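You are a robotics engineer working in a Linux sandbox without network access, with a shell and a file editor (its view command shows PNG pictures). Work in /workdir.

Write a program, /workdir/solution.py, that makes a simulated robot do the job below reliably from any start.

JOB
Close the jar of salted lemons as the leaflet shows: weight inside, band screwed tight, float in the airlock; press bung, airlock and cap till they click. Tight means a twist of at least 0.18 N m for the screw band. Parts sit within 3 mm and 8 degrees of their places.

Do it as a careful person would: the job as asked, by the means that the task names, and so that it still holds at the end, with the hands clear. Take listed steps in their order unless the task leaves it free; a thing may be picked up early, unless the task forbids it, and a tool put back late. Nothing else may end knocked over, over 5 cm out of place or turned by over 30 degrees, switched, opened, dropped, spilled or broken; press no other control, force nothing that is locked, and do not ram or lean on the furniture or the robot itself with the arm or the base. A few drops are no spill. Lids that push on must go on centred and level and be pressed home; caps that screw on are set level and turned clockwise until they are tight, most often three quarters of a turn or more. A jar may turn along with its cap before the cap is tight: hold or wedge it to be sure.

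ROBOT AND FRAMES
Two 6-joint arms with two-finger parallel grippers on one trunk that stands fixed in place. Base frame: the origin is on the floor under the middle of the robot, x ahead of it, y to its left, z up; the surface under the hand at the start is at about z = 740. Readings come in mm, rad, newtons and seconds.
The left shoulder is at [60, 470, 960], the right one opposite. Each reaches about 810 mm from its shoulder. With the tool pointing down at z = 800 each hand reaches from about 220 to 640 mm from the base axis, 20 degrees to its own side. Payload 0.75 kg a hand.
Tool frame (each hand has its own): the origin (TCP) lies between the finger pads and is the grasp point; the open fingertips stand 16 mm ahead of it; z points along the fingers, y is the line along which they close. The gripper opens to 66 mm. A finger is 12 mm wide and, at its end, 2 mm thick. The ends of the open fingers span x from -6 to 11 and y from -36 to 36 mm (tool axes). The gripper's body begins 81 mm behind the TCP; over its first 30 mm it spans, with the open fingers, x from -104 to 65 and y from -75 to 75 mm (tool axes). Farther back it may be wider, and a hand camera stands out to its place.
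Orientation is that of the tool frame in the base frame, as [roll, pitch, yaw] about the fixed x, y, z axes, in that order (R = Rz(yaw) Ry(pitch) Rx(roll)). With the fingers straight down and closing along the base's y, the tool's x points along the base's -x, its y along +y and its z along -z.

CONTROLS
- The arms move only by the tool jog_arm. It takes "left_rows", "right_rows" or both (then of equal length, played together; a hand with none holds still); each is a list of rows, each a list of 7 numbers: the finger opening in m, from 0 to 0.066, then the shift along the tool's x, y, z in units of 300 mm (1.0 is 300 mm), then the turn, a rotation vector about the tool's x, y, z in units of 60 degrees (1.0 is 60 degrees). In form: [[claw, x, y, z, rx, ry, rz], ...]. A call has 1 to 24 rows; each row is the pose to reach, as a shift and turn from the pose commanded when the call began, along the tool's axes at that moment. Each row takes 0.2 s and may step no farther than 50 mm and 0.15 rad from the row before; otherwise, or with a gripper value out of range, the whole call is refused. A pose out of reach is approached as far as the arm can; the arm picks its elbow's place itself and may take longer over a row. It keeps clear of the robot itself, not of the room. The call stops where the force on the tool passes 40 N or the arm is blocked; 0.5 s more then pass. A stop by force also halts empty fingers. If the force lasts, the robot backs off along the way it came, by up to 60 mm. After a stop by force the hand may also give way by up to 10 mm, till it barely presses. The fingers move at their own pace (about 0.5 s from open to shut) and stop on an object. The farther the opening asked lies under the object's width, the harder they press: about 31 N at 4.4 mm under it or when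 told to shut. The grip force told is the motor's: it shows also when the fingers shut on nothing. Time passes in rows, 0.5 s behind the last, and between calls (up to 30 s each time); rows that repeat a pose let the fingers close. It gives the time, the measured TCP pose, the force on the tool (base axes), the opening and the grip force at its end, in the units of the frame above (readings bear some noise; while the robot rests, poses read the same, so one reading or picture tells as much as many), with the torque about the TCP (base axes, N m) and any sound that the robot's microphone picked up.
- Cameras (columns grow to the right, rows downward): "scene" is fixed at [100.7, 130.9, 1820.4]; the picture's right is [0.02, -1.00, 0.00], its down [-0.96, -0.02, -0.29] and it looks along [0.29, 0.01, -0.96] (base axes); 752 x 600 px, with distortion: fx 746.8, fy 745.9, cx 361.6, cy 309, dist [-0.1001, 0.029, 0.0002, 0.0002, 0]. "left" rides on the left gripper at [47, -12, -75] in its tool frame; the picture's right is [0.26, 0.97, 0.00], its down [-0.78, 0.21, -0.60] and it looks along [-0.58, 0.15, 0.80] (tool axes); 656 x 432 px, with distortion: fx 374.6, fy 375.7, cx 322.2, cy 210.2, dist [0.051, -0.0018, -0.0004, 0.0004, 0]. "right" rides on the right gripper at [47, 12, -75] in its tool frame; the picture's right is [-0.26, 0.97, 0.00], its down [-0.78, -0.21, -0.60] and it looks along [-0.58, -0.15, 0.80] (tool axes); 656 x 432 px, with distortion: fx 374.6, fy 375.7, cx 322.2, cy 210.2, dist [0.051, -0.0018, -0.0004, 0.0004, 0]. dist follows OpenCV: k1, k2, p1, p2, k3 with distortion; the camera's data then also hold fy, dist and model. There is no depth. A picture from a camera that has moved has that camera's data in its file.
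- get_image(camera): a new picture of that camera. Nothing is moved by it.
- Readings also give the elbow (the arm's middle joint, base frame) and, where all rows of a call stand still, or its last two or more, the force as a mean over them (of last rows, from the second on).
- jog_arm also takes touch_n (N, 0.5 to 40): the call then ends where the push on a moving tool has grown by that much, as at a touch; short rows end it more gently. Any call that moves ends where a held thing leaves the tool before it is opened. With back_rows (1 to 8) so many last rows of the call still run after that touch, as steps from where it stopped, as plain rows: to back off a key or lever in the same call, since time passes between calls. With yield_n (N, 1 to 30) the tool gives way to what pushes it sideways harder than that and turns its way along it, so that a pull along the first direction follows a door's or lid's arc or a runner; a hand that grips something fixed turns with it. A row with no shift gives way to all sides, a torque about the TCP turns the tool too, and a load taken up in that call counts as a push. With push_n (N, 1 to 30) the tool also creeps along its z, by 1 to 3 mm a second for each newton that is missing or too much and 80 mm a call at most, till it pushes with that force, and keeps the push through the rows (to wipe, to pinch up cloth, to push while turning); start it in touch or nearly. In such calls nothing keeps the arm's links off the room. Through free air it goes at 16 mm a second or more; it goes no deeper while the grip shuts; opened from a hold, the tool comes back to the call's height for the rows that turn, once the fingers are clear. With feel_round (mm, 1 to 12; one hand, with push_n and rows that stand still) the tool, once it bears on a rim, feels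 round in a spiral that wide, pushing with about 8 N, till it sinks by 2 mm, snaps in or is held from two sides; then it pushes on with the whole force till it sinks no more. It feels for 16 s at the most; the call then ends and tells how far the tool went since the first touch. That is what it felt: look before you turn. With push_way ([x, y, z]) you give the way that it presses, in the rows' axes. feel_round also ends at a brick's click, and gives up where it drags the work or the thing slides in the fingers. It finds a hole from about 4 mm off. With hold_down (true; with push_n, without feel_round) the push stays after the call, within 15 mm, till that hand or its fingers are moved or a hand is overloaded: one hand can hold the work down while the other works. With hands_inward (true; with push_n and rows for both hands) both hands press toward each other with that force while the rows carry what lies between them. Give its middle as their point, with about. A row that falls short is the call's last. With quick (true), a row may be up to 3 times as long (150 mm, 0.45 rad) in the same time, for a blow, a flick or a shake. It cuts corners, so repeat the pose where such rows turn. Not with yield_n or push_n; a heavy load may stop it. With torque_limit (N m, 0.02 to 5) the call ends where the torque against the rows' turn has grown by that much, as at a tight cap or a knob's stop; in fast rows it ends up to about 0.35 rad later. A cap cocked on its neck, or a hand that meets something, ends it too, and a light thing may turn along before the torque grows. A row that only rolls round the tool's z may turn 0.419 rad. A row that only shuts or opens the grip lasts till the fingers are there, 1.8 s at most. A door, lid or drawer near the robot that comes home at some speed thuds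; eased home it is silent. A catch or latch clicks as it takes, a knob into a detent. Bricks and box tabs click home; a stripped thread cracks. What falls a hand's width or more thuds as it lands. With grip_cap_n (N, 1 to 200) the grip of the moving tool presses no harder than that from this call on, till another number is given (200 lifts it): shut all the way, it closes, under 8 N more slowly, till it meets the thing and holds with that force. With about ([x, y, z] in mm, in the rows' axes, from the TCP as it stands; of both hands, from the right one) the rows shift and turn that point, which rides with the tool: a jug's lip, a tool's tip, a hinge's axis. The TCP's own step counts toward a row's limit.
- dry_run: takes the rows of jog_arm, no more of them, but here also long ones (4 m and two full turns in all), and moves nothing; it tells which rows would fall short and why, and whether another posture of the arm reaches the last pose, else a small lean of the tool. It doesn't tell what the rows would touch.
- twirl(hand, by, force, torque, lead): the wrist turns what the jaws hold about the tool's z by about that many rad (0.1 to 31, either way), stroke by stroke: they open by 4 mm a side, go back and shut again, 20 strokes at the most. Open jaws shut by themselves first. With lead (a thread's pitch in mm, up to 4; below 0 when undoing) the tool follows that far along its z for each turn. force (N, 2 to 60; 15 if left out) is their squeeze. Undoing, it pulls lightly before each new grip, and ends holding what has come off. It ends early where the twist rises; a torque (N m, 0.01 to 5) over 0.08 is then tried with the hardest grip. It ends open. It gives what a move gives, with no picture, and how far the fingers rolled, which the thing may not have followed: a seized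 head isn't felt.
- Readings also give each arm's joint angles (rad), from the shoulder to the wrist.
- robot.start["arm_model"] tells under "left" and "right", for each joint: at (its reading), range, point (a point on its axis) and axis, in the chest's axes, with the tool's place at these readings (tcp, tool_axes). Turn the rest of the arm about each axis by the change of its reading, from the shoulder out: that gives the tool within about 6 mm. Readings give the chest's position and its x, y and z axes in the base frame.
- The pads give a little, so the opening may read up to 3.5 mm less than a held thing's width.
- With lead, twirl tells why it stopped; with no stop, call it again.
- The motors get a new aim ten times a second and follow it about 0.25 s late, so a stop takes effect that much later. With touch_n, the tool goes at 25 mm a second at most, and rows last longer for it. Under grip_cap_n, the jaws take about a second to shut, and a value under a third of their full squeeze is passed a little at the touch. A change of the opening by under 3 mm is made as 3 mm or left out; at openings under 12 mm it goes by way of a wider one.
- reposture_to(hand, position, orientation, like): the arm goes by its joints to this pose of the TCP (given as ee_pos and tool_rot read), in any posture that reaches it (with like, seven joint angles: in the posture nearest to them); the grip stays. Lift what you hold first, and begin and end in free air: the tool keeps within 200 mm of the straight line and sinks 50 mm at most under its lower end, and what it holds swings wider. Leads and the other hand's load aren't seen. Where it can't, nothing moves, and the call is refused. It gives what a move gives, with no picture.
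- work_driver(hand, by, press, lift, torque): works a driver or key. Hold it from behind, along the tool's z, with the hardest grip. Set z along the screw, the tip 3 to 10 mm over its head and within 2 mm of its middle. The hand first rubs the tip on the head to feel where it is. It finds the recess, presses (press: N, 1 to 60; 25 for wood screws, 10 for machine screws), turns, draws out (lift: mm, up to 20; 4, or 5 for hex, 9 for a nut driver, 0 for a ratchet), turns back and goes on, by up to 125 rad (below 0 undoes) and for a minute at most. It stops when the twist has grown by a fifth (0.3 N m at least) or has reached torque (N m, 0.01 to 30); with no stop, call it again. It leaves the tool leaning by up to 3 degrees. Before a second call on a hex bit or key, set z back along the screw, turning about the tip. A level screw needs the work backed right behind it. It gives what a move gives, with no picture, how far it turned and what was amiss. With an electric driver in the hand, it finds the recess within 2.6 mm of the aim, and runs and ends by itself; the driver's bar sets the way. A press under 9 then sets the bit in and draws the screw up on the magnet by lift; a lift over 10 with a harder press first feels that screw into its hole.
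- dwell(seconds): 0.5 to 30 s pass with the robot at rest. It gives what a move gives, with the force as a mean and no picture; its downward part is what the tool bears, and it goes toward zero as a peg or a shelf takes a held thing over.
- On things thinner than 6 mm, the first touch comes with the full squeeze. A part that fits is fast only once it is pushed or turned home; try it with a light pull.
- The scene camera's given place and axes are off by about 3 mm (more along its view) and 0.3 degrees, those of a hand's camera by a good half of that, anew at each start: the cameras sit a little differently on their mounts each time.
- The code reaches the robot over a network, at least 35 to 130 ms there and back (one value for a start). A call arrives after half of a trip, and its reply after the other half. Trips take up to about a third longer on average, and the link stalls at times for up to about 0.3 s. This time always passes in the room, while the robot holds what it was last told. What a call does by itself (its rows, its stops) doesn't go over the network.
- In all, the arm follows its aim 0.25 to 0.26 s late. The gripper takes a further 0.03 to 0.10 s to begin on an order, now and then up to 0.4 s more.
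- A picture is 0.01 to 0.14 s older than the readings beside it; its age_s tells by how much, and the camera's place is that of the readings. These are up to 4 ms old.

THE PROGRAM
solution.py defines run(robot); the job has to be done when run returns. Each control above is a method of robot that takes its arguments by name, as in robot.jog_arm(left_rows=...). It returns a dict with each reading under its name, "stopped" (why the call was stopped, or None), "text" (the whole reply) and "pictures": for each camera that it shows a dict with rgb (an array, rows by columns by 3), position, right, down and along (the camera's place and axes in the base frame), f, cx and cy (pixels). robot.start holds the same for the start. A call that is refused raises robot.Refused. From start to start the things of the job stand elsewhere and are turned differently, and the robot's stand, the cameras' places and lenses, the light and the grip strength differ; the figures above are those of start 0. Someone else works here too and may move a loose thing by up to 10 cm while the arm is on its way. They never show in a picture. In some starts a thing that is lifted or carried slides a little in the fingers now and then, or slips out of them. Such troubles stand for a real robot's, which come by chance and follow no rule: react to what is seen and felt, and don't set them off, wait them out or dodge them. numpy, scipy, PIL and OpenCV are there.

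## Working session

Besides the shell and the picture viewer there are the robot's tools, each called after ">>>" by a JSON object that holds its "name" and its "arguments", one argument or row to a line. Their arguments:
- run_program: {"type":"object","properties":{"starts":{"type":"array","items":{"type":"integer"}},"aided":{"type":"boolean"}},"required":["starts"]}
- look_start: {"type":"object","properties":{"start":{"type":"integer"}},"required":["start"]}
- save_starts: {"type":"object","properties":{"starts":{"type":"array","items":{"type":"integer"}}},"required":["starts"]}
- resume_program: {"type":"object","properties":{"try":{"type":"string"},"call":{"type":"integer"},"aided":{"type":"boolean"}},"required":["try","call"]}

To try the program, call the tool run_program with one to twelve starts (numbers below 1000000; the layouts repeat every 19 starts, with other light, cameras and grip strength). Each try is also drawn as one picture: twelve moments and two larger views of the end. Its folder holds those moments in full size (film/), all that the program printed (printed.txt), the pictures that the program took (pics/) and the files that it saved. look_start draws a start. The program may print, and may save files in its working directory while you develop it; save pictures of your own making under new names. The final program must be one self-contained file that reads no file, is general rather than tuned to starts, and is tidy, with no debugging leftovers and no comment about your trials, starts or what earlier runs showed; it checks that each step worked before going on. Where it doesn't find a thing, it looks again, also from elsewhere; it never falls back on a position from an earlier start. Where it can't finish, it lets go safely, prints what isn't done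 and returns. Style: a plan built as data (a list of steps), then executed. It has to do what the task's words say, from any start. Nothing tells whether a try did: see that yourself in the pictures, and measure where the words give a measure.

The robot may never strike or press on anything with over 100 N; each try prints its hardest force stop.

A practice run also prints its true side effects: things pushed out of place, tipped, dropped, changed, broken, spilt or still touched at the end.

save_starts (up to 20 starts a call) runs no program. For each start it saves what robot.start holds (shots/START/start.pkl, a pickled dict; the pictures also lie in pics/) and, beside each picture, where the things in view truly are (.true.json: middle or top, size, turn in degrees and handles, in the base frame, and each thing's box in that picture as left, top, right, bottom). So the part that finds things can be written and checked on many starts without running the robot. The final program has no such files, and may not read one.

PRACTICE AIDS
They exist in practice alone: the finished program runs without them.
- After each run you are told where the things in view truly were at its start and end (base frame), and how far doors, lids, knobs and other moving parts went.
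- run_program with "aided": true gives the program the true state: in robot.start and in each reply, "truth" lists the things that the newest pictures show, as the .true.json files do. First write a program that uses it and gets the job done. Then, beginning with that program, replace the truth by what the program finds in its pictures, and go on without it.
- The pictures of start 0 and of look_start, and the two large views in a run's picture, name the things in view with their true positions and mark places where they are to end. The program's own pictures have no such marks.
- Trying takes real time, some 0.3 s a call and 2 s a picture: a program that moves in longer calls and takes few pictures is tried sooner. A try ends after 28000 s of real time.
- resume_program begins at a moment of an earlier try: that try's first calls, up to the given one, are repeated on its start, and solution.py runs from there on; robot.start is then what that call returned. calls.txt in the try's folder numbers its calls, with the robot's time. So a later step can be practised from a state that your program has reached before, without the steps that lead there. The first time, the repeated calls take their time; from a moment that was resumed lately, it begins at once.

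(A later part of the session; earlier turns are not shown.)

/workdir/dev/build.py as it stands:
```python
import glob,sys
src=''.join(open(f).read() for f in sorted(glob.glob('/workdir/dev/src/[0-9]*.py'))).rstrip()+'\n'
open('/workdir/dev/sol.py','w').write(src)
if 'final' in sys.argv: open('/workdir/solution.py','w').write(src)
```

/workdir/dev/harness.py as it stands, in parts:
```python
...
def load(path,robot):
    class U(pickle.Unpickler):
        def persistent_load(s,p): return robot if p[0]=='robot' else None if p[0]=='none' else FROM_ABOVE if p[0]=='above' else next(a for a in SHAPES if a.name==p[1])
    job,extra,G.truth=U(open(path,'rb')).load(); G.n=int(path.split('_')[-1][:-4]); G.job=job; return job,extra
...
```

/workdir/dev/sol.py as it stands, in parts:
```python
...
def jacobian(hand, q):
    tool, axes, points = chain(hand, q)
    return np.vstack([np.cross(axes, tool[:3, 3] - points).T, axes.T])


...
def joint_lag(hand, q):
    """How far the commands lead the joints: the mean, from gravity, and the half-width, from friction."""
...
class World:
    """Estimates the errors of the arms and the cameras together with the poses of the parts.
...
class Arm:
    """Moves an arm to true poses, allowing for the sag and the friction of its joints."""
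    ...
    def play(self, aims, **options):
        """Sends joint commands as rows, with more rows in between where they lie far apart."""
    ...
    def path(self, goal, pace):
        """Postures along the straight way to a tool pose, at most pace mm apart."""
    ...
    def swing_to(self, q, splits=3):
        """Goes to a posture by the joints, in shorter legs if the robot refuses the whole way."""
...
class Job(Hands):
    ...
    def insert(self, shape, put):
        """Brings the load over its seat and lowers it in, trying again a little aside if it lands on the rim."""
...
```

```bash
cd /workdir && cat dev/src/85_job.py; cat dev/harness.py; cat dev/tr.sh; cat solution.py
```

```text
# ---------------------------------------------------------------- the job

Step = namedtuple("Step", "action shape")
PLAN = [Step("place", WEIGHT), Step("place", LID), Step("place", BAND), Step("screw", BAND),
        Step("place", BUNG), Step("press", BUNG), Step("place", CUP), Step("press", CUP),
        Step("place", FLOAT), Step("place", CAP), Step("press", CAP)]
ATTEMPTS = 8

# Heights of a part's foot over the table: where it can first touch on its way down, where the fingers
# leave it, where it then rests, and where it ends. Fingertips that press it home stand a span apart.
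Seat = namedtuple("Seat", "onto entry leave rest home span", defaults=[None])
SEATS = {WEIGHT: Seat(JAR, 134.0, 114.0, 104.5, 104.5),
         LID: Seat(JAR, 134.0, 128.2, 129.0, 129.0),
         BAND: Seat(JAR, 136.5, 129.0, 129.5, 122.4),
         BUNG: Seat(LID, 148.5, 141.0, 141.5, 140.0, 12.0),
         CUP: Seat(BUNG, 159.5, 145.0, 145.5, 144.0, 26.0),
         FLOAT: Seat(CUP, 205.8, 185.0, 161.5, 161.5),
         CAP: Seat(CUP, 205.8, 197.0, 197.0, 195.0, 20.0)}
PITCH = 5.0  # of the band's thread
TWIST = 0.33  # N m at which the band counts as tight


class Job(Hands):
    """The steps of the plan. The stack holds the parts on the jar, with the height of each one's foot."""

    def __init__(self, robot):
        super().__init__(robot)
        self.stack = {JAR: 0.0}
        self.done = set()
        self.turned = 0.0

    def seat(self, shape, height):
        """The pose of a part on its way into its seat, with its foot at this height."""
        return np.r_[self.world.pose(SEATS[shape].onto)[:2], TABLE + height + shape.height / 2, UP]

    def pin(self, shape, height):
        """Notes that a part sits on the jar."""
        self.stack[shape] = height
        self.world.place(shape, self.seat(shape, height), [0.5, 0.5, 0.6, 0.005, 0.005, 0.005], SEATS[shape].onto)

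    def unpin(self, shape):
        self.stack.pop(shape, None)
        self.done.discard(Step("place", shape))

    def landmarks(self, *left_out):
        """The parts of the stack that can be seen, the plainest first."""
        return [shape for shape in (BAND, JAR, LID, CUP, BUNG) if shape in self.stack and shape not in left_out]

    def jostle(self):
        """Allows for the jar having been pushed a little."""
        self.world.unsettle(list(self.stack), [1.5, 1.5, 0, 0, 0, 0])

    def find_jar(self):
        if JAR not in self.world.placed:
            for shape in self.stack:
                self.world.remove(shape)
            self.seek(JAR)
            for shape, height in list(self.stack.items())[1:]:
                self.pin(shape, height)

    def check_jar(self, arm, slack):
        """Measures the jar and what is on it, and forgets its place if it isn't there. Returns the view."""
        view, seen = self.inspect(arm, self.landmarks(), slack)
        if not seen and max(self.in_sight(view, shape) for shape in self.landmarks()) > 0.3:
            self.world.remove(JAR)
            raise Setback("the jar isn't where it was")
        return view

    # ------------------------------------------------------------ placing

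    def fetch(self, shape):
        """Picks up a part, by way of a better place if need be. Returns the stance for seating it."""
        seat = SEATS[shape]
        target, rise = self.seat(shape, seat.leave), seat.entry - seat.leave + 25
        grips = [grip for grip in GRIPS[shape] if grip.seats]
        if self.load:
            for put in self.stances_as_held(target, rise, self.stack):
                if put.cost < BLOCKED and put.grip.seats:
                    return put
        puts = self.stances(shape, target, grips, rise, self.stack)

        def onward(pose):
            return best_transfer(self.stances(shape, pose, grips, 40), puts)[0]

        for _ in range(3):
            if self.load:
                self.set_down(onward)
            if shape not in self.world.placed:
                self.seek(shape)
            pose = self.world.pose(shape)
            beneath = self.landmarks() if pose[2] > TABLE + 80 else []
            takes = self.stances(shape, pose, GRIPS[shape], 40, beneath and self.stack)
            cost, take, put = best_transfer(takes, puts)
            if not takes:
                self.world.remove(shape)
                raise Setback(f"the {shape.name} is out of reach")
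            self.pick(shape, take if cost < BLOCKED else min(takes, key=effort), beneath)
            if cost < BLOCKED:
                return put
        raise Setback(f"no hold on the {shape.name} suits its seat")

    def insert(self, shape, put):
        """Brings the load over its seat and lowers it in, trying again a little aside if it lands on the rim."""
        arm, seat = self.load.arm, SEATS[shape]

        def goal(height):
            return self.holding_at(put, self.seat(shape, height))

        self.take_turn(arm.hand)
        self.travel(arm, self.vantage(arm, goal(seat.entry + 25), put.q, self.landmarks()[0]))
        self.measure_load(self.check_jar(arm, 2.0))
        arm.move(goal(seat.entry + 20))
        for offset in [(0, 0), (0, 0), (1.2, 0), (-0.6, 1), (-0.6, -1), (0, 0)]:
            aside = frame(origin=[*offset, 0])
            arm.move(goal(seat.entry + 8))
            self.measure_load(self.check_jar(arm, 1.0))
            arm.home_in(aside @ goal(seat.entry + 2.5), 0.7)
            if arm.move(aside @ goal(seat.entry - 4.5), 2)[2] < 2.5:
                arm.move(goal(seat.leave), 3)
                return
            self.jostle()
        arm.move(goal(seat.entry + 20))
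        self.set_down()
        raise Setback(f"the {shape.name} doesn't go in")

    def check_seat(self, arm, shape, low, high):
        """Checks that a part sits centred and level on the jar, with its foot between two heights."""
        world = self.world
        self.jostle()
        self.pin(shape, (low + high) / 2)
        arm.grip(OPEN)
        for rise in (0, 40):
            self.travel(arm, self.vantage(arm, raised(arm.tool, rise), arm.q, shape))
            view = self.inspect(arm, self.landmarks(shape), 2.0)[0]
            sighting = self.measure(view, shape, [spread(2, 0.05), spread(6, 0.15)])
            if sighting:
                break
        else:
            self.unpin(shape)
            world.remove(shape)
            raise Setback(f"the {shape.name} isn't on the jar")
        pose = carry_pose(world.camera(view)[0], sighting.pose)
        height, aside = pose[2] - TABLE - shape.height / 2, np.linalg.norm((pose - world.pose(JAR))[:2])
        if aside > 3 or pose[5] < np.cos(np.radians(8)) or not low - 3 < height < high + 3:
            self.unpin(shape)
            world.place(shape, pose, [1, 1, 1, 0.03, 0.03, 0.03], JAR)
            raise Setback(f"the {shape.name} sits askew")
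        self.pin(shape, np.clip(height, low, high))
        world.add(view, shape, sighting)
        world.learn()
        return height, aside, np.degrees(np.arccos(pose[5]))

    def place(self, shape):
        """Puts a part in its seat; one that pushes on is pressed as far as the grip allows."""
        seat = SEATS[shape]
        self.insert(shape, self.fetch(shape))
        load = self.load
        if seat.span and self.push(load.arm, self.seat(shape, seat.home)[:3], min(22, 2 * load.stance.grip.force)):
            self.done.add(Step("press", shape))
        self.let_go(load, 30)
        self.check_seat(load.arm, shape, seat.home if seat.span else seat.rest,
                        seat.home if Step("press", shape) in self.done else seat.rest)

    # ------------------------------------------------------------ pressing

    @staticmethod
    def push(arm, point, most):
        """Presses a point down harder and harder. True if something clicks."""
        for force in np.arange(most, 7, -4)[::-1]:
            reply = arm.press(arm.tool, force, point)
            if any(sound in reply["text"].partition("heard:")[2] for sound in ("snap", "click")):
                return True
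            if reply["stopped"]:
                break
        return False

    def press(self, shape):
        """Presses on the top of a part with the fingertips until it clicks."""
        seat, world = SEATS[shape], self.world
        stances = self.stances(shape, world.pose(shape), [Grip(seat.span, shape.height, FROM_ABOVE)], 30, self.stack)
        if not stances:
            raise Setback(f"the {shape.name} is out of reach")
        stance = min(stances, key=lambda option: option.cost + (option.lean / 0.3) ** 2)
        arm = self.take_turn(stance.hand)
        axes, corner = tool_axes(stance.heading, stance.lean), FINGERTIP + [5 * np.sign(stance.lean), 0, 0]

        def goal(height):
            return frame(axes, shape.point(world.pose(shape), shape.height + height) - axes @ corner)

        arm.grip(OPEN)
        self.travel(arm, self.vantage(arm, goal(20), stance.q, self.landmarks()[0]))
        self.check_jar(arm, 2.0)
        arm.grip(seat.span)
        arm.move(goal(15))
        arm.home_in(goal(4), 1.0)
        arm.move(goal(-1), 2)
        clicked = self.push(arm, carry(arm.tool, corner), 34)
        arm.move(raised(arm.tool, 25))
        self.check_seat(arm, shape, seat.home, seat.home if clicked else seat.rest)
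        if not clicked:
            raise Setback(f"the {shape.name} hasn't clicked")

    # ------------------------------------------------------------ screwing

    def turning_range(self, arm, tool, q, pivot, way):
        """How far a hand can go round the upright through the pivot, to 0.1 rad, and the posture there."""
        parts = self.world.parts(*self.stack)
        for count in range(70):
            tool = swing(0.1 * way * UP, pivot) @ tool
            pair = [arm.nearest(raised(tool, height), q) for height in (0, 35)]
            if (any(ahead is None or strain(ahead) > 4 for ahead in pair) or np.abs(pair[0] - q).max() > 0.3
                    or clearance(self.room, parts, arm.hand, pair[0], self.world, OPEN) < 8):
                break
            q = pair[0]
        return 0.1 * count, q

    def turning_stance(self, shape):
        """The stance from which a hand can best turn a part on the jar clockwise."""
        pose, options = self.world.pose(shape), []
        for stance in self.stances(shape, pose, GRIPS[shape], 35, self.stack):
            arm, tool = self.arms[stance.hand], grasp(shape, pose, *stance[2:5])
            (back, q), (ahead, _) = (self.turning_range(arm, tool, stance.q, pose[:3], way) for way in (1, -1))
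            options.append(stance._replace(cost=effort(stance) + 2 / (back + ahead + 0.01),
                                           heading=stance.heading + back, q=q))
        if not options:
            raise Setback(f"the {shape.name} is out of reach")
        return min(options, key=lambda option: option.cost)

    def twist(self, arm, pivot):
        """Turns clockwise as far as the arm can, pressing the jar down so that it stays. Returns the angle."""
        start, path = arm.tool, [arm.q]
        for angle in np.arange(0.1, self.turning_range(arm, start, arm.q, pivot, -1)[0] + 0.05, 0.1):
            path.append(arm.nearest(swing(-angle * UP, pivot, -angle * PITCH / 2 / np.pi * UP) @ start, path[-1]))
            if path[-1] is None:
                path.pop()
                break
        aims = [aim + arm.give(q, -10 * UP, pivot) for aim, q in zip(arm.aims(path), path)]
        arm.play(aims[:1] * 2)
        arm.play(aims[1:] + aims[-1:], torque_limit=TWIST)
        change = arm.tool[:3, :3] @ start[:3, :3].T
        return (0.3 - np.arctan2(change[1, 0], change[0, 0])) % (2 * np.pi) - 0.3

    def screw(self, shape):
        """Turns the band stroke by stroke until it is down and has twice withstood the twist."""
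        seat, stance, withstood = SEATS[shape], self.turning_stance(shape), 0
        while withstood < 2:
            if self.turned > 25:
                raise Setback(f"the {shape.name} doesn't get tight")
            load = self.take_hold(shape, stance, [LID])
            angle = self.twist(load.arm, self.world.pose(shape)[:3])
            withstood = withstood + 1 if "torque" in (load.arm.reply["stopped"] or "") else 0
            self.turned += max(angle, 0.2)
            self.jostle()
            self.pin(shape, max(seat.home, self.stack[shape] - angle * PITCH / 2 / np.pi))
            self.let_go(load, 25)
        self.check_seat(load.arm, shape, seat.home, seat.home)

    # ------------------------------------------------------------ working through the plan

    def recover(self):
        """Opens the hands that carry nothing and lifts both clear."""
        if self.load and not self.holds(self.load):
            self.load = None
        for arm in self.arms.values():
            if not self.carried(arm) and arm.opening == 0:
                arm.aim = arm.q + joint_lag(arm.hand, arm.q)[0]
                arm.grip(min(OPEN, arm.width + 12))
            if arm.tool[2, 3] < TABLE + 260:
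                arm.move(self.world.tool(arm.hand, self.above(arm, arm.q, 70)))

    def work(self):
        """Carries out the first step that isn't done, until none is left."""
        self.survey()
        attempts = Counter()
        while self.undone():
            step = self.undone()[0]
            attempts[step] += 1
            try:
                if attempts[step] > 1:
                    self.recover()
                self.find_jar()
                getattr(self, step.action)(step.shape)
                self.done.add(step)
            except Setback as setback:
                print(f"{step.action} the {step.shape.name}: {setback}")
                if attempts[step] == ATTEMPTS:
                    raise

    def undone(self):
        return [step for step in PLAN if step not in self.done]

    def withdraw(self):
        """Sets down what is still held and takes the hands clear."""
        self.recover()
        if self.load:
            self.set_down()
        for arm in self.arms.values():
            self.park(arm)


def run(robot):
    job = Job(robot)
    for task in (job.work, job.withdraw):
        try:
            task()
        except (Setback, robot.Refused) as failure:
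            print(f"Giving up: {failure}")
    for step in job.undone():
        print(f"Not done: {step.action} the {step.shape.name}")
"""dev only: traces a Job, saves its state for resuming, draws overlays"""
import sys, os, pickle, time, glob, traceback, builtins; sys.path.insert(0,'/workdir/dev')
import sol; from sol import *
np.set_printoptions(precision=1,suppress=True,linewidth=200)
NAMES={'jar':'lemon jar','weight':'brown weight','lid':'white jar lid','float':'orange float','band':'screw band','bung':'red bung','airlock cup':'airlock cup','cap':'green airlock cap'}
class G: n=0; truth={}; job=None; tiles=[]; tracks=[]; log=[]; f=None; brief=[]
def log(*a):
    if G.f is None: G.f=open('trace.txt','w')
    print('#%d'%G.n,*a,file=G.f,flush=True)
def both(*a): log('!!',*a); print('#%d'%G.n,*a)
class Proxy:
    def __init__(s,r): s.r=r; s.start=r.start; s.Refused=r.Refused; s.note(r.start)
    def note(s,r):
        for t in r.get('truth') or []:
            old=G.truth.get(t['name']); G.truth[t['name']]=t
            held=G.job and G.job.load and NAMES[G.job.load.shape.name]
            if old and 'centre' in t and t['name']!=held:
                d=np.subtract(t['centre'],old['centre'])
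                if np.abs(d).max()>3: log('TRUE-MOVE',t['name'],old['centre'],'->',t['centre'])
    def __getattr__(s,k):
        f=getattr(s.r,k)
        def g(**kw):
            G.n+=1
            try: r=f(**kw)
            except s.r.Refused as e: log(k,'REFUSED',e); raise
            s.note(r); G.last=r
            extra=[l for l in r.get('text','').split('\n') if l and not l.startswith(('time_s','left_','right_','chest','truth','left joints','right joints','stopped in','stops so far')) and k!='get_image']
            if r.get('stopped') or extra: log('EVENT',k,(r.get('stopped') or '').replace('; the commanded pose is now the measured one',''),[e[:160] for e in extra])
            return r
        return g
def wrap_(cls,name,after=None,before=None):
    f=getattr(cls,name)
    def g(*a,**k):
        if before: before(*a,**k)
        r=f(*a,**k)
        if after: after(r,*a,**k)
        return r
    setattr(cls,name,staticmethod(g) if isinstance(cls.__dict__.get(name),staticmethod) else g)
def on_rec(r,pic,shape,exps,others=()):
    if not G.job or G.job.room is None: return
    exp,cov=exps[0]
    G.tracks.append(dict(n=G.n,shape=shape.name,exp=exp,cov=cov,exps=exps,squash=shape.squash,others=[(a.name,b) for a,b in others],mount=pic.mount,opening=pic.opening,r=r and tuple(r)))
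    R=pic.mount[:3,:3] if pic.mount is not None else np.eye(3)
    if r: log('  see %s q%.2f sh%.2f d'%(shape.name,r.quality,r.shown),R@(r.pose-exp)[:3],'tilt',np.degrees(R@(r.pose-exp)[3:]),'rng %d'%np.linalg.norm(r.pose[:3]))
    else: log('  see %s NONE'%shape.name)
wrap_(Picture,'recognise',on_rec)
wrap_(Arm,'move',lambda r,arm,goal,*a,**k: log('    move z%.1f off'%(carry(goal,FINGERTIP)[2]-TABLE),r,'F',np.array(arm.reply[arm.hand+'_ft_force'])))
wrap_(Arm,'press',lambda r,arm,goal,f,pt: log('    press %d dz %.1f'%(f,(arm.tool-goal)[2,3]),'F',np.array(arm.reply[arm.hand+'_ft_force'])))
wrap_(Arm,'grip',lambda r,arm,w,**k: w<1 and log('  grip width %.1f'%arm.width))
wrap_(Workplace,'travel',lambda r,job,arm,q: log('  travel %s gap %.0f'%(arm.hand,r),q))
wrap_(Arm,'read',lambda r,arm,rep: G.log.append(dict(n=G.n,hand=arm.hand,aim=getattr(arm,'aim',None),q=arm.q,F=rep[arm.hand+'_ft_force'],M=rep[arm.hand+'_torque'],w=arm.width,stopped=rep.get('stopped'),held=G.job and G.job.load and G.job.load[0].name)))
def show(st): return st and '%s c%.1f w%d lean %d head %d open %d q%s'%(st.hand,st.cost,st.grip.width,round(np.degrees(st.lean)),round(np.degrees(st.heading)),st.opening,st.q)
def cmp_truth(job):
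    log('  est-truth',*['%s%s'%(sh.name[-4:],p[:3]-G.truth[NAMES[sh.name]]['centre']) for sh,p in job.world.parts() if NAMES[sh.name] in G.truth])
wrap_(Job,'__init__',lambda r,job,robot: setattr(G,'job',job))
wrap_(Workplace,'survey',lambda r,job: (cmp_truth(job),log('SURVEY',len(job.room.blocks),'blocks; missing',[s.name for s in SHAPES if s not in job.world.placed])))
wrap_(Workplace,'seek',lambda r,job,sh: log('FOUND',sh.name,job.world.pose(sh),G.truth.get(NAMES[sh.name],{}).get('centre')),lambda job,sh: log('SEEK',sh.name))
wrap_(Hands,'take_hold',None,lambda job,sh,st,*a: log(' take',sh.name,show(st)))
wrap_(Hands,'set_down',lambda r,job,*a: log('SET-DOWN done'),lambda job,*a: log('SET-DOWN',job.load.shape.name))
wrap_(Job,'insert',None,lambda job,sh,st: log(' put',sh.name,show(st)))
wrap_(Job,'twist',lambda r,job,arm,p: log(' twist %.2f total %.2f'%(r,job.turned+r),'M',np.array(arm.reply[arm.hand+'_torque'])*100))
def on_seat(r,job,arm,sh,lo,hi):
    log('SEAT %s height %.1f aside %.1f tilt %.1f'%(sh.name,*r),G.truth.get(NAMES[sh.name],{}).get('centre'))
wrap_(Job,'check_seat',on_seat)
for act in ('place','press','screw'):
    wrap_(Job,act,lambda r,job,sh: cmp_truth(job),lambda job,sh,act=act: (save(job),log('STEP',act,sh.name)))
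sol.print=both
class Pk(pickle.Pickler):
    def persistent_id(s,o):
        if isinstance(o,Shape): return ('shape',o.name)
        if isinstance(o,Proxy): return ('robot',)
        if isinstance(o,Picture): return ('none',)
        if o is FROM_ABOVE: return ('above',)
def save(job,**extra):
    Pk(open('state_%d.pkl'%G.n,'wb')).dump((job,extra,G.truth))
def load(path,robot):
    class U(pickle.Unpickler):
        def persistent_load(s,p): return robot if p[0]=='robot' else None if p[0]=='none' else FROM_ABOVE if p[0]=='above' else next(a for a in SHAPES if a.name==p[1])
    job,extra,G.truth=U(open(path,'rb')).load(); G.n=int(path.split('_')[-1][:-4]); G.job=job; return job,extra
def finish():
    pickle.dump(G.tracks,open('tracks.pkl','wb')); pickle.dump(G.log,open('log.pkl','wb'))
def traced(robot,state=None):
    robot=Proxy(robot)
    try:
        if state:
            job,_=load(state,robot); job.survey=lambda: None; del job.survey
            Job.survey=lambda s: None; sol.Job=lambda r: job
        sol.run(robot)
    except Exception: both(traceback.format_exc()[-700:])
    finally: finish(); log('END cpu %.0f'%time.process_time())
#!/bin/bash
# summary of traces: tr.sh RUNPREFIX
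for d in /workdir/runs/$1*; do echo "== $(basename $d)"; grep -E '!!|SEAT|SEEK|FOUND|SET-DOWN |TRUE-MOVE|EVENT|END' $d/trace.txt | grep -v "TRUE-MOVE.*, [89][0-9][0-9].0\]$" | cut -c1-170; done
import sys; sys.path.insert(0,'/workdir/dev')
from harness import traced
def run(robot): traced(robot)
```

```bash
cd /workdir && cat dev/t8.py; grep -n "move z\|STEP\|put\| take" runs/027_start22/trace.txt | sed -n 1,60p | cut -c1-110
```

```text
import sys,pickle; sys.path.insert(0,'/workdir/dev')
from sol import *
np.set_printoptions(precision=1,suppress=True,linewidth=200)
L=pickle.load(open(sys.argv[1]+'/log.pkl','rb'))
a,b=int(sys.argv[2]),int(sys.argv[3])
for e in L:
    if a<=e['n']<=b and e['aim'] is not None:
        h=e['hand']; A=chain(h,e['aim'])[0]; Q=chain(h,e['q'])[0]
        print(e['n'],h[0],'q',np.round(e['q'],2).tolist(),'lag',(e['aim']-e['q'])*1000,'dp',(A-Q)[:3,3],'dr',turn_vector(A[:3,:3]@Q[:3,:3].T)*1000,'F',np.array(e['F']),e['held'] or '',(e['stopped'] or '')[:20])
3:#21 STEP place weight
4:#21  take weight left c0.0 w14 lean 8 head 350 open 30 q[0.2 0.4 2.1 0.  0.5 0.1]
6:#25     move z32.6 off [-1.  -0.   0.1] F [ 2.3 -0.1  4.9]
8:#27     move z28.7 off [-0.6  0.1 -0.5] F [-7.8  2.4  4.4]
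10:#29     move z25.7 off [-0.2 -0.5  0. ] F [2.7 0.4 4.7]
11:#30     move z16.0 off [-0.4 -0.7  0.1] F [ 2.1 -0.3  4.5]
12:#31     move z12.0 off [-0.2  0.4 -1. ] F [-8.8  1.1  4.9]
14:#33     move z46.3 off [-0.7  0.4 -0.5] F [-0.5  1.  -9.3]
16:#34  put weight left c0.0 w14 lean 8 head 300 open 30 q[ 1.   0.7  1.1  0.   1.2 -0. ]
20:#39     move z164.4 off [0.9 1.  0.6] F [ 13.3 -20.5  -0.3]
21:#40     move z152.4 off [ 0.1  1.4 -0.1] F [-4.3  4.2  2.8]
24:#42     move z146.8 off [0.4 0.8 0.9] F [ 2.7 -3.1  4.8]
25:#43     move z146.8 off [ 0.3  0.7 -0.3] F [-8.6 12.2 -0.2]
26:#44     move z146.8 off [ 0.4  0.5 -0.2] F [-7.6 11.7 -0.2]
27:#45     move z139.8 off [-0.7  1.5 -4.8] F [-3.4  5.8  3. ]
28:#46     move z124.3 off [-0.1 -1.6 -0.7] F [ 3.5 -4.   4.3]
29:#47     move z123.6 off [ 0.2  0.3 -0.3] F [ 0.3 -2.7  3.1]
30:#49     move z153.0 off [-0.2  0.4 -0.6] F [ 1.5 -2.5 -7.6]
36:#52 STEP place lid
37:#52  take lid left c0.2 w25 lean 16 head 290 open 41 q[ 0.7  0.9  1.1  0.2  0.9 -0.5]
39:#57     move z31.2 off [ 0.3 -1.2 -0.2] F [0.3 0.3 2.1]
41:#59     move z27.2 off [ 0.4 -0.1  1.1] F [ 2.  -1.9  4.1]
43:#61     move z24.2 off [0.  0.1 0.6] F [ 2.1 -1.2  4.7]
44:#62     move z15.4 off [-2.1  1.1 -2.8] F [ 4.5 -3.8  2.4]
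45:#63     move z11.4 off [-0.7  0.9 -0.4] F [-10.9   9.9   4.6]
47:#65     move z46.2 off [ 1.1 -0.8  0.1] F [ 4.2 -2.9 -8.7]
49:#66  put lid left c0.0 w25 lean 16 head 300 open 41 q[ 1.   0.6  1.2  0.   1.  -0. ]
53:#71     move z243.0 off [ 0.9  0.8 -1.5] F [-8.5 16.5 -6.7]
60:#79 STEP place lid
61:#79  put lid left c0.0 w25 lean 16 head 300 open 41 q[ 1.   0.6  1.2  0.   1.  -0. ]
66:#83     move z241.3 off [ 2.2  1.6 -1. ] F [-8.5 16.1 -7.1]
73:#91 STEP place lid
74:#91  put lid left c0.0 w25 lean 16 head 300 open 41 q[ 1.   0.6  1.2  0.   1.  -0. ]
79:#95     move z164.6 off [0.8 0.3 1.3] F [ 12.2 -18.6  -1.1]
80:#96     move z152.6 off [-0.1  0.9  1.4] F [ 0.3 -1.2  4. ]
83:#98     move z147.0 off [-0.5  1.8  0.6] F [ 1.1 -1.3  5.3]
84:#99     move z147.0 off [-0.8  1.3 -3.3] F [-8.9 14.6  0.1]
85:#100     move z147.0 off [-1.9 -1.7  1.8] F [ 1.  -1.3 -8.8]
86:#101     move z147.0 off [-0.3 -1.3  1.5] F [  7.4 -11.8  -3.8]
87:#102     move z147.0 off [-0.9  1.6 -2.1] F [ 3.3 -6.2  3.6]
88:#103     move z147.0 off [-1.5  1.4 -1.6] F [-8.  13.3 -2.1]
89:#104     move z140.0 off [-0.2  1.   0.5] F [-4.1  5.5  4. ]
90:#105     move z138.7 off [0.8 0.4 1.8] F [-8.8 12.3  3.8]
91:#106     move z140.4 off [ 0.3 -0.3 -0.1] F [-11.3  14.6   2.6]
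92:#108     move z170.4 off [ 0.   1.8 -1.6] F [-0.5 -1.3 -7.1]
97:#111 STEP place band
98:#111  take band right c0.1 w58 lean 16 head 30 open 66 q[ 0.4  0.9  1.1  0.1  0.8 -0.1]
101:#116     move z29.4 off [-0.5  0.  -0.3] F [ 0.  -0.4  4.9]
103:#118     move z25.4 off [-0.2 -0.1 -0.3] F [1.2 1.4 3.9]
105:#120     move z22.4 off [-0.2 -0.2  0.1] F [1.7 1.  4.7]
106:#121     move z8.8 off [-0.3 -0.3  0.7] F [1.7 0.9 5.5]
107:#122     move z4.8 off [-1.1 -0.4 -1.7] F [-14.7  -6.6   4.9]
109:#124     move z38.3 off [1.  0.2 3.3] F [ 7.7  1.2 -6.9]
111:#125  put band right c0.0 w58 lean 16 head 50 open 66 q[1.  0.6 1.3 0.1 1.  0.1]
116:#129     move z159.3 off [-0.2  1.1  1.5] F [ -9.  -12.4  -2.1]
117:#130     move z147.3 off [-0.5 -0.5 -0.8] F [1.4 2.7 3.6]
120:#132     move z141.8 off [ 0.2 -0.1 -0.6] F [0.7 1.4 4.5]
121:#133     move z134.8 off [-0.  -0.   2.6] F [-2.6 -4.7  6.2]
122:#134     move z147.3 off [ 0.4  0.6 -1.2] F [ 2.2  2.8 -8.6]
125:#136     move z141.8 off [ 0.7  2.  -1.2] F [-4.6 -7.   3.9]
```

```bash
cd /workdir && cat > dev/t14.py <<'E'
import sys,pickle; sys.path.insert(0,'/workdir/dev')
from sol import *
np.set_printoptions(precision=1,suppress=True,linewidth=200,formatter={'float':lambda x:'%6.1f'%x})
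L=pickle.load(open(sys.argv[1]+'/log.pkl','rb'))
a,b=int(sys.argv[2]),int(sys.argv[3]); last={}
for e in L:
    h=e['hand']
    if a<=e['n']<=b and e['aim'] is not None and h in last:
        m,half=joint_lag(h,e['q']); p=last[h]
        print(e['n'],h[0],'daim',((e['aim']-p['aim'])*1000)[:5],'dq',((e['q']-p['q'])*1000)[:5],'lead',((e['aim']-e['q']-m)*1000)[:5],'half1 %.1f'%(half[1]*1000))
    if e['aim'] is not None: last[h]=e
E
python dev/t14.py runs/027_start22 39 47;  python dev/t14.py runs/027_start22 95 106; python dev/t14.py runs/027_start22 129 145
```

```text
39 l daim [ -97.8  -34.3   75.9    4.8  -10.7] dq [ -99.1  -43.3   89.6    2.1  -23.6] lead [  -0.3   -9.2   -3.6    3.5    7.1] half1 15.9
40 l daim [   4.3   36.8   26.4    1.4  -33.5] dq [   0.2   12.1   20.0    1.8  -22.6] lead [   3.8   15.7    2.8    3.1   -3.8] half1 16.0
42 l daim [   2.4    7.1    9.6   -7.2  -14.6] dq [   0.2    3.0   10.5    0.2  -16.6] lead [   5.9   19.8    1.9   -4.3   -1.8] half1 16.0
43 l daim [  -0.0    4.1  -13.3   -1.6    6.6] dq [   1.1    2.2   -0.1   -2.2   -1.1] lead [   4.8   21.7  -11.3   -3.7    5.8] half1 16.0
44 l daim [   0.0    1.9   -4.7    0.1    2.1] dq [   0.0    0.6   -1.3   -0.0    0.4] lead [   4.8   23.0  -14.6   -3.6    7.5] half1 16.0
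45 l daim [   0.0    5.9   33.2    0.1  -27.3] dq [   2.3   14.1   12.1   -4.4  -12.9] lead [   2.6   14.9    6.4    0.9   -7.0] half1 16.0
46 l daim [  -1.1    3.8   30.3    5.6  -44.4] dq [   0.6   10.2   20.7    4.4  -43.6] lead [   0.8    8.6   16.0    2.2   -7.7] half1 16.1
47 l daim [   0.0    0.0   -4.3    0.0    2.9] dq [  -0.6    0.3    0.2    0.3    0.1] lead [   1.5    8.3   11.5    1.8   -4.9] half1 16.1
95 l daim [-115.8  -80.3  128.5   36.5  -63.5] dq [-118.7  -53.0  112.6   34.1  -60.6] lead [  -0.0  -15.6   15.9   -1.9  -15.5] half1 15.2
96 l daim [   5.1   36.7   27.8   -3.8  -33.3] dq [   1.8    2.2   38.2   -2.4  -46.9] lead [   3.3   18.8    5.5   -3.3   -1.9] half1 15.2
98 l daim [   1.7   11.5    4.8   -2.9  -14.3] dq [  -0.2    3.5   15.8   -0.1  -19.1] lead [   5.2   26.8   -5.5   -6.1    2.9] half1 15.2
99 l daim [   0.5    4.0  -13.3   -0.5    5.6] dq [   1.4    9.9   -5.2   -1.4    2.9] lead [   4.4   20.9  -13.6   -5.2    5.6] half1 15.3
100 l daim [  -0.0  -35.8   -5.1    0.0    1.9] dq [   5.6   -0.4  -16.5   -3.3   13.7] lead [  -1.3  -14.4   -2.1   -1.8   -6.2] half1 15.3
101 l daim [  -5.9   -1.5   18.3    5.9   -9.6] dq [  -2.9   -2.7    7.3    0.6  -11.8] lead [  -4.3  -13.2    8.9    3.4   -4.0] half1 15.3
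102 l daim [  -1.6   27.4    2.3    1.3    7.5] dq [  -2.2   -0.1   11.1    0.7   -2.0] lead [  -3.7   14.3    0.1    4.1    5.5] half1 15.2
103 l daim [   0.0    1.3  -15.5    0.3    2.1] dq [  -0.3    0.1   -2.3    3.7    3.8] lead [  -3.5   15.4  -13.2    0.6    3.8] half1 15.2
104 l daim [   0.3    8.3   25.0   -5.6  -26.3] dq [  -0.1    3.4   12.6   -3.6  -23.6] lead [  -3.0   20.4   -0.8   -1.3    1.1] half1 15.2
105 l daim [   0.4    6.3  -11.2    4.3    0.3] dq [  -2.9    2.0   -2.9    6.8   -1.9] lead [   0.3   24.7   -9.0   -3.9    3.3] half1 15.3
106 l daim [   0.0   -1.8   -0.0    0.1    0.0] dq [  -0.1    2.5   -4.2   -0.0    3.1] lead [   0.4   20.4   -4.8   -3.7    0.2] half1 15.3
129 r daim [-108.4  307.1 -359.9   40.0   55.5] dq [-107.0  283.7 -348.2   37.0   48.5] lead [  -2.9   13.8   -3.7    0.3    2.4] half1 15.1
130 r daim [  -0.7   12.2   34.8   -4.9  -38.3] dq [  -0.4   12.5   26.5   -2.1  -32.6] lead [  -3.1   13.6    4.6   -2.5   -3.3] half1 15.1
132 r daim [   6.5    3.6   10.8   -4.0  -16.8] dq [   0.2    4.8    8.7   -1.6  -17.4] lead [   3.2   12.4    6.7   -4.9   -2.7] half1 15.2
133 r daim [   1.2    6.8   11.2   -1.7  -18.0] dq [   0.3    4.4    5.3    0.1   -8.7] lead [   4.1   14.9   12.6   -6.7  -11.9] half1 15.2
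134 r daim [   0.4  -38.9  -33.6    0.8   38.8] dq [   1.1   -6.9  -17.8   -3.7   24.0] lead [   3.4  -17.1   -3.2   -2.2    2.9] half1 15.2
136 r daim [  -0.5   31.4   23.7    6.3  -23.1] dq [   0.2    7.0    8.7    2.1  -22.1] lead [   2.6    7.3   11.8    1.9    2.0] half1 15.2
137 r daim [  -5.5  -25.8    5.1   -0.2    5.4] dq [  -0.9   -0.5    0.1    3.3    7.3] lead [  -2.0  -18.0   16.7   -1.6    0.1] half1 15.2
138 r daim [   0.1   -5.1    0.0   -4.0   -5.4] dq [   0.2   -0.2   -0.0   -5.5   -0.1] lead [  -2.1  -22.9   16.7   -0.1   -5.2] half1 15.2
139 r daim [  -0.0   38.4   11.1    1.5  -20.7] dq [  -1.7   -1.8   14.1    3.4  -26.0] lead [  -0.5   17.3   13.7   -2.1    0.1] half1 15.2
140 r daim [   4.1  -38.9  -38.6   -1.1   40.9] dq [   1.5   -4.7  -17.4   -3.4   32.6] lead [   2.1  -16.9   -7.4    0.2    8.4] half1 15.2
142 r daim [  -5.4  -19.5   67.6   -4.8  -77.7] dq [   0.2  -15.7   46.0   -1.8  -60.5] lead [  -3.5  -21.0   14.2   -2.8   -8.7] half1 15.1
143 r daim [  -1.3   -4.0    5.1   -0.7   -2.1] dq [  -0.1   -5.5    8.3   -3.4   -9.3] lead [  -4.7  -19.6   11.0   -0.1   -1.5] half1 15.0
144 r daim [  -0.2   41.7   10.0    2.1  -16.5] dq [  -2.0    0.4   10.6    5.2  -18.8] lead [  -3.0   21.7   10.3   -3.2    0.9] half1 15.0
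145 r daim [   7.7  -41.7  -33.1   -2.9   37.1] dq [   4.0   -6.1  -13.2   -6.7   30.7] lead [   0.7  -13.9   -9.5    0.7    7.3] half1 15.0
```

```bash
cd /workdir && cat > dev/t15.py <<'E'
import sys,pickle,glob; sys.path.insert(0,'/workdir/dev')
from sol import *
np.set_printoptions(precision=2,suppress=True,linewidth=200)
X=[];T=[];DQ=[];H=[]
for f in sorted(glob.glob('runs/02[5-7]*/log.pkl')):
    L=pickle.load(open(f,'rb')); last={}
    for e in L:
        h=e['hand']
        if e['aim'] is None: continue
        p=last.get(h); last[h]=e
        if p is None or e['stopped'] or p['stopped'] or e['n']!=p['n']+1: continue
        if np.abs(e['q']-p['q']).max()>0.1: continue
        def tau(e): return jacobian(h,e['q']).T@np.r_[np.array(e['F'])/1000,e['M']]
        X.append((e['aim']-e['q'])-(p['aim']-p['q'])); T.append(tau(e)-tau(p)); DQ.append(e['q']-p['q'])
X=np.array(X);T=np.array(T)
ok=np.abs(X).max(1)<0.06; X=X[ok];T=T[ok]; print(len(X))
K=np.linalg.lstsq(X,T,rcond=None)[0].T; print(K)
print('resid',(T-X@K.T).std(0),'tot',T.std(0))
print('diag resid',[round(float((T[:,j]-X[:,j]*(X[:,j]@T[:,j])/(X[:,j]@X[:,j])).std()),3) for j in range(6)])
K=np.linalg.lstsq(T,X,rcond=None)[0].T; print(K*1000); print('resid',(X-T@K.T).std(0)*1000,'tot',X.std(0)*1000)
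E
python dev/t15.py
```

```text
154
[[ -46.86   21.54  -22.24    2.93  -26.36    7.69]
 [   4.78  -62.5  -279.79  108.74 -248.91   43.46]
 [  68.99  105.54 -434.77  134.   -506.71   12.13]
 [   6.36   -0.14    8.63  -14.33   13.19   -8.33]
 [  53.29  138.96 -243.52  119.16 -323.73   38.14]
 [   3.98   -1.05    0.71   -3.62    2.21   -5.33]]
resid [0.67 2.29 3.36 0.26 2.32 0.06] tot [0.77 3.16 4.48 0.27 3.5  0.07]
diag resid [0.772, 2.918, 4.131, 0.263, 3.479, 0.066]
[[ -0.48  -0.04   0.09   0.68   0.04   1.48]
 [  1.4   -4.38  -0.09   0.99   4.71   1.31]
 [ -0.26   0.06  -2.59  -3.54   2.29  -3.65]
 [ -0.24   0.22  -0.12  -1.19   0.15  -2.29]
 [  0.65   0.04   0.35   2.67  -0.28   6.64]
 [ -0.54   0.61  -1.09   0.57   1.19 -16.88]]
resid [1.86 5.35 8.89 3.2  6.88 3.92] tot [ 1.9  17.34 10.12  3.28  6.99  4.12]
```

```bash
cd /workdir && cat > dev/t15.py <<'E'
import sys,pickle,glob; sys.path.insert(0,'/workdir/dev')
from sol import *
np.set_printoptions(precision=2,suppress=True,linewidth=200)
R=[]
for f in sorted(glob.glob('runs/02[0-7]*/log.pkl')):
    L=pickle.load(open(f,'rb')); last={}
    for e in L:
        h=e['hand']
        if e.get('aim') is None: continue
        p=last.get(h); last[h]=e
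        if p is None or e['stopped'] or p['stopped'] or e['n']!=p['n']+1: continue
        if np.abs(e['q']-p['q']).max()>0.1 or np.abs(e['aim']-e['q']).max()>0.06: continue
        m,half=joint_lag(h,e['q'])
        R.append(np.r_[e['aim']-e['q']-m,e['q']-p['q'],half,e['aim']-p['aim'],p['aim']-p['q']-m]*1000)
R=np.array(R); print(len(R))
lead,dq,half,da,old=np.split(R,5,1)
s=np.tanh(dq/1.5)*half
for j in range(5):
    ok=np.abs(dq[:,j])>2
    A=np.c_[s,np.ones(len(s))][ok]; c=np.linalg.lstsq(A,lead[ok,j],rcond=None)[0]
    print(j,ok.sum(),'own-only resid %.1f'%(lead[ok,j]-s[ok,j]*(s[ok,j]@lead[ok,j])/(s[ok,j]@s[ok,j])).std(),'all',c,'resid %.1f'%(lead[ok,j]-A@c).std())
    own=np.c_[s[:,j],np.ones(len(s))]; 
# residual correlation
E=[]
ok=(np.abs(dq[:,[1,2,4]])>2).all(1)
E=(lead-0.85*s)[ok][:,[0,1,2,3,4]]; print(ok.sum(),E.std(0)); print(np.corrcoef(E.T))
w,v=np.linalg.eigh(np.cov(E[:,[1,2,4]].T)); print(np.sqrt(w),v)
E
python dev/t15.py
```

```text
195
0 34 own-only resid 2.0 all [ 0.52  0.03 -0.    0.1   0.18 -0.14  0.36] resid 1.9
1 118 own-only resid 12.3 all [ 0.38  0.72 -0.07 -1.64 -0.75 -1.02  4.07] resid 11.9
2 128 own-only resid 7.8 all [ 0.2  -0.05  0.74  0.43  0.08  0.12  2.81] resid 7.7
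3 79 own-only resid 4.8 all [ 0.75  0.01  0.08  0.51  0.39 -0.07 -0.72] resid 4.6
4 153 own-only resid 5.9 all [-0.36 -0.05 -0.01 -0.8   0.31 -0.18 -0.96] resid 5.7
84 [ 2.4  14.14  7.25  4.57  6.15]
[[ 1.   -0.14 -0.18 -0.21 -0.02]
 [-0.14  1.   -0.23 -0.3   0.67]
 [-0.18 -0.23  1.   -0.09 -0.62]
 [-0.21 -0.3  -0.09  1.   -0.12]
 [-0.02  0.67 -0.62 -0.12  1.  ]]
[ 3.14  7.54 15.07] [[-0.21  0.3  -0.93]
 [ 0.44  0.88  0.18]
 [ 0.87 -0.38 -0.32]]
```

```bash
cd /workdir && cp solution.py dev/wrapper.py && cat > solution.py <<'E'
import sys; sys.path.insert(0,'/workdir/dev')
from sol import *
np.set_printoptions(precision=1,suppress=True,linewidth=200,formatter={'float':lambda x:'%6.1f'%x})
def run(robot):
    f=open('exp.txt','w')
    w=World(robot.start); arm=Arm(robot,w,'left')
    arm.swing_to(np.array([0.6,0.45,1.25,0,1.1,0.]))
    def step(tag,d,n=3):
        q0=arm.q; t0=arm.tool
        arm.play([arm.aim+np.array(d)/1000]*n)
        print(tag,'da',np.array(d,float)[:5],'dq',((arm.q-q0)*1000)[:5],'lead',((arm.aim-arm.q)*1000)[:5],'dp',(arm.tool-t0)[:3,3],file=f)
    for i in range(4): step('zero',[0]*6)
    for i in range(6): step('j4+',[0,0,0,0,4,0])
    for i in range(6): step('j4-',[0,0,0,0,-4,0])
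    for i in range(8): step('j2+',[0,0,6,0,0,0])
    for i in range(8): step('j2-',[0,0,-6,0,0,0])
    for i in range(8): step('j1+',[0,8,0,0,0,0])
    for i in range(8): step('j1-',[0,-8,0,0,0,0])
    for i in range(5): step('j0+',[3,0,0,0,0,0])
    for i in range(5): step('j0-',[-3,0,0,0,0,0])
    f.close()
E
python dev/build.py
```

```text
(no output)
```

>>> {"name": "run_program", "arguments": {
  "starts": [22],
  "aided": true
}}

```text
start 22: the program ran to its end; ended at 68 s after 59 calls; force stops 0; side effects: none; picture: runs/028_start22/film.png
truly, at the start (base frame, mm): lemon jar middle [368.0, 1.0, 807.0], turned 124.0 degrees; brown weight middle [421.0, 395.0, 751.0], turned 25.0 degrees; white jar lid middle [484.0, 59.0, 750.0], turned 43.0 degrees; orange float middle [344.0, 103.0, 756.0], turned -117.0 degrees; screw band middle [600.0, -219.0, 749.0], turned 96.0 degrees; red bung middle [351.0, 321.0, 750.0], turned -52.0 degrees; airlock cup middle [334.0, 207.0, 756.0], turned 1.0 degrees; green airlock cap middle [297.0, -128.0, 746.0], turned 76.0 degrees; airlock drainer middle [480.0, 280.0, 754.0], turned -90.0 degrees; leaflet middle [651.0, 68.0, 873.0], turned -91.0 degrees; salt mill middle [690.0, 370.0, 830.0], turned -90.0 degrees
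truly, at the end (base frame, mm): lemon jar middle [368.0, 1.0, 807.0], turned 124.0 degrees; brown weight middle [421.0, 395.0, 751.0], turned 25.0 degrees; white jar lid middle [484.0, 59.0, 750.0], turned 43.0 degrees; orange float middle [344.0, 103.0, 756.0], turned -117.0 degrees; screw band middle [600.0, -219.0, 749.0], turned 96.0 degrees; red bung middle [351.0, 321.0, 750.0], turned -52.0 degrees; airlock cup middle [334.0, 207.0, 756.0], turned 1.0 degrees; green airlock cap middle [297.0, -128.0, 746.0], turned 76.0 degrees; leaflet middle [651.0, 68.0, 873.0], turned -91.0 degrees; airlock drainer middle [480.0, 280.0, 754.0], turned -90.0 degrees; salt mill middle [690.0, 370.0, 830.0], turned -90.0 degrees
```

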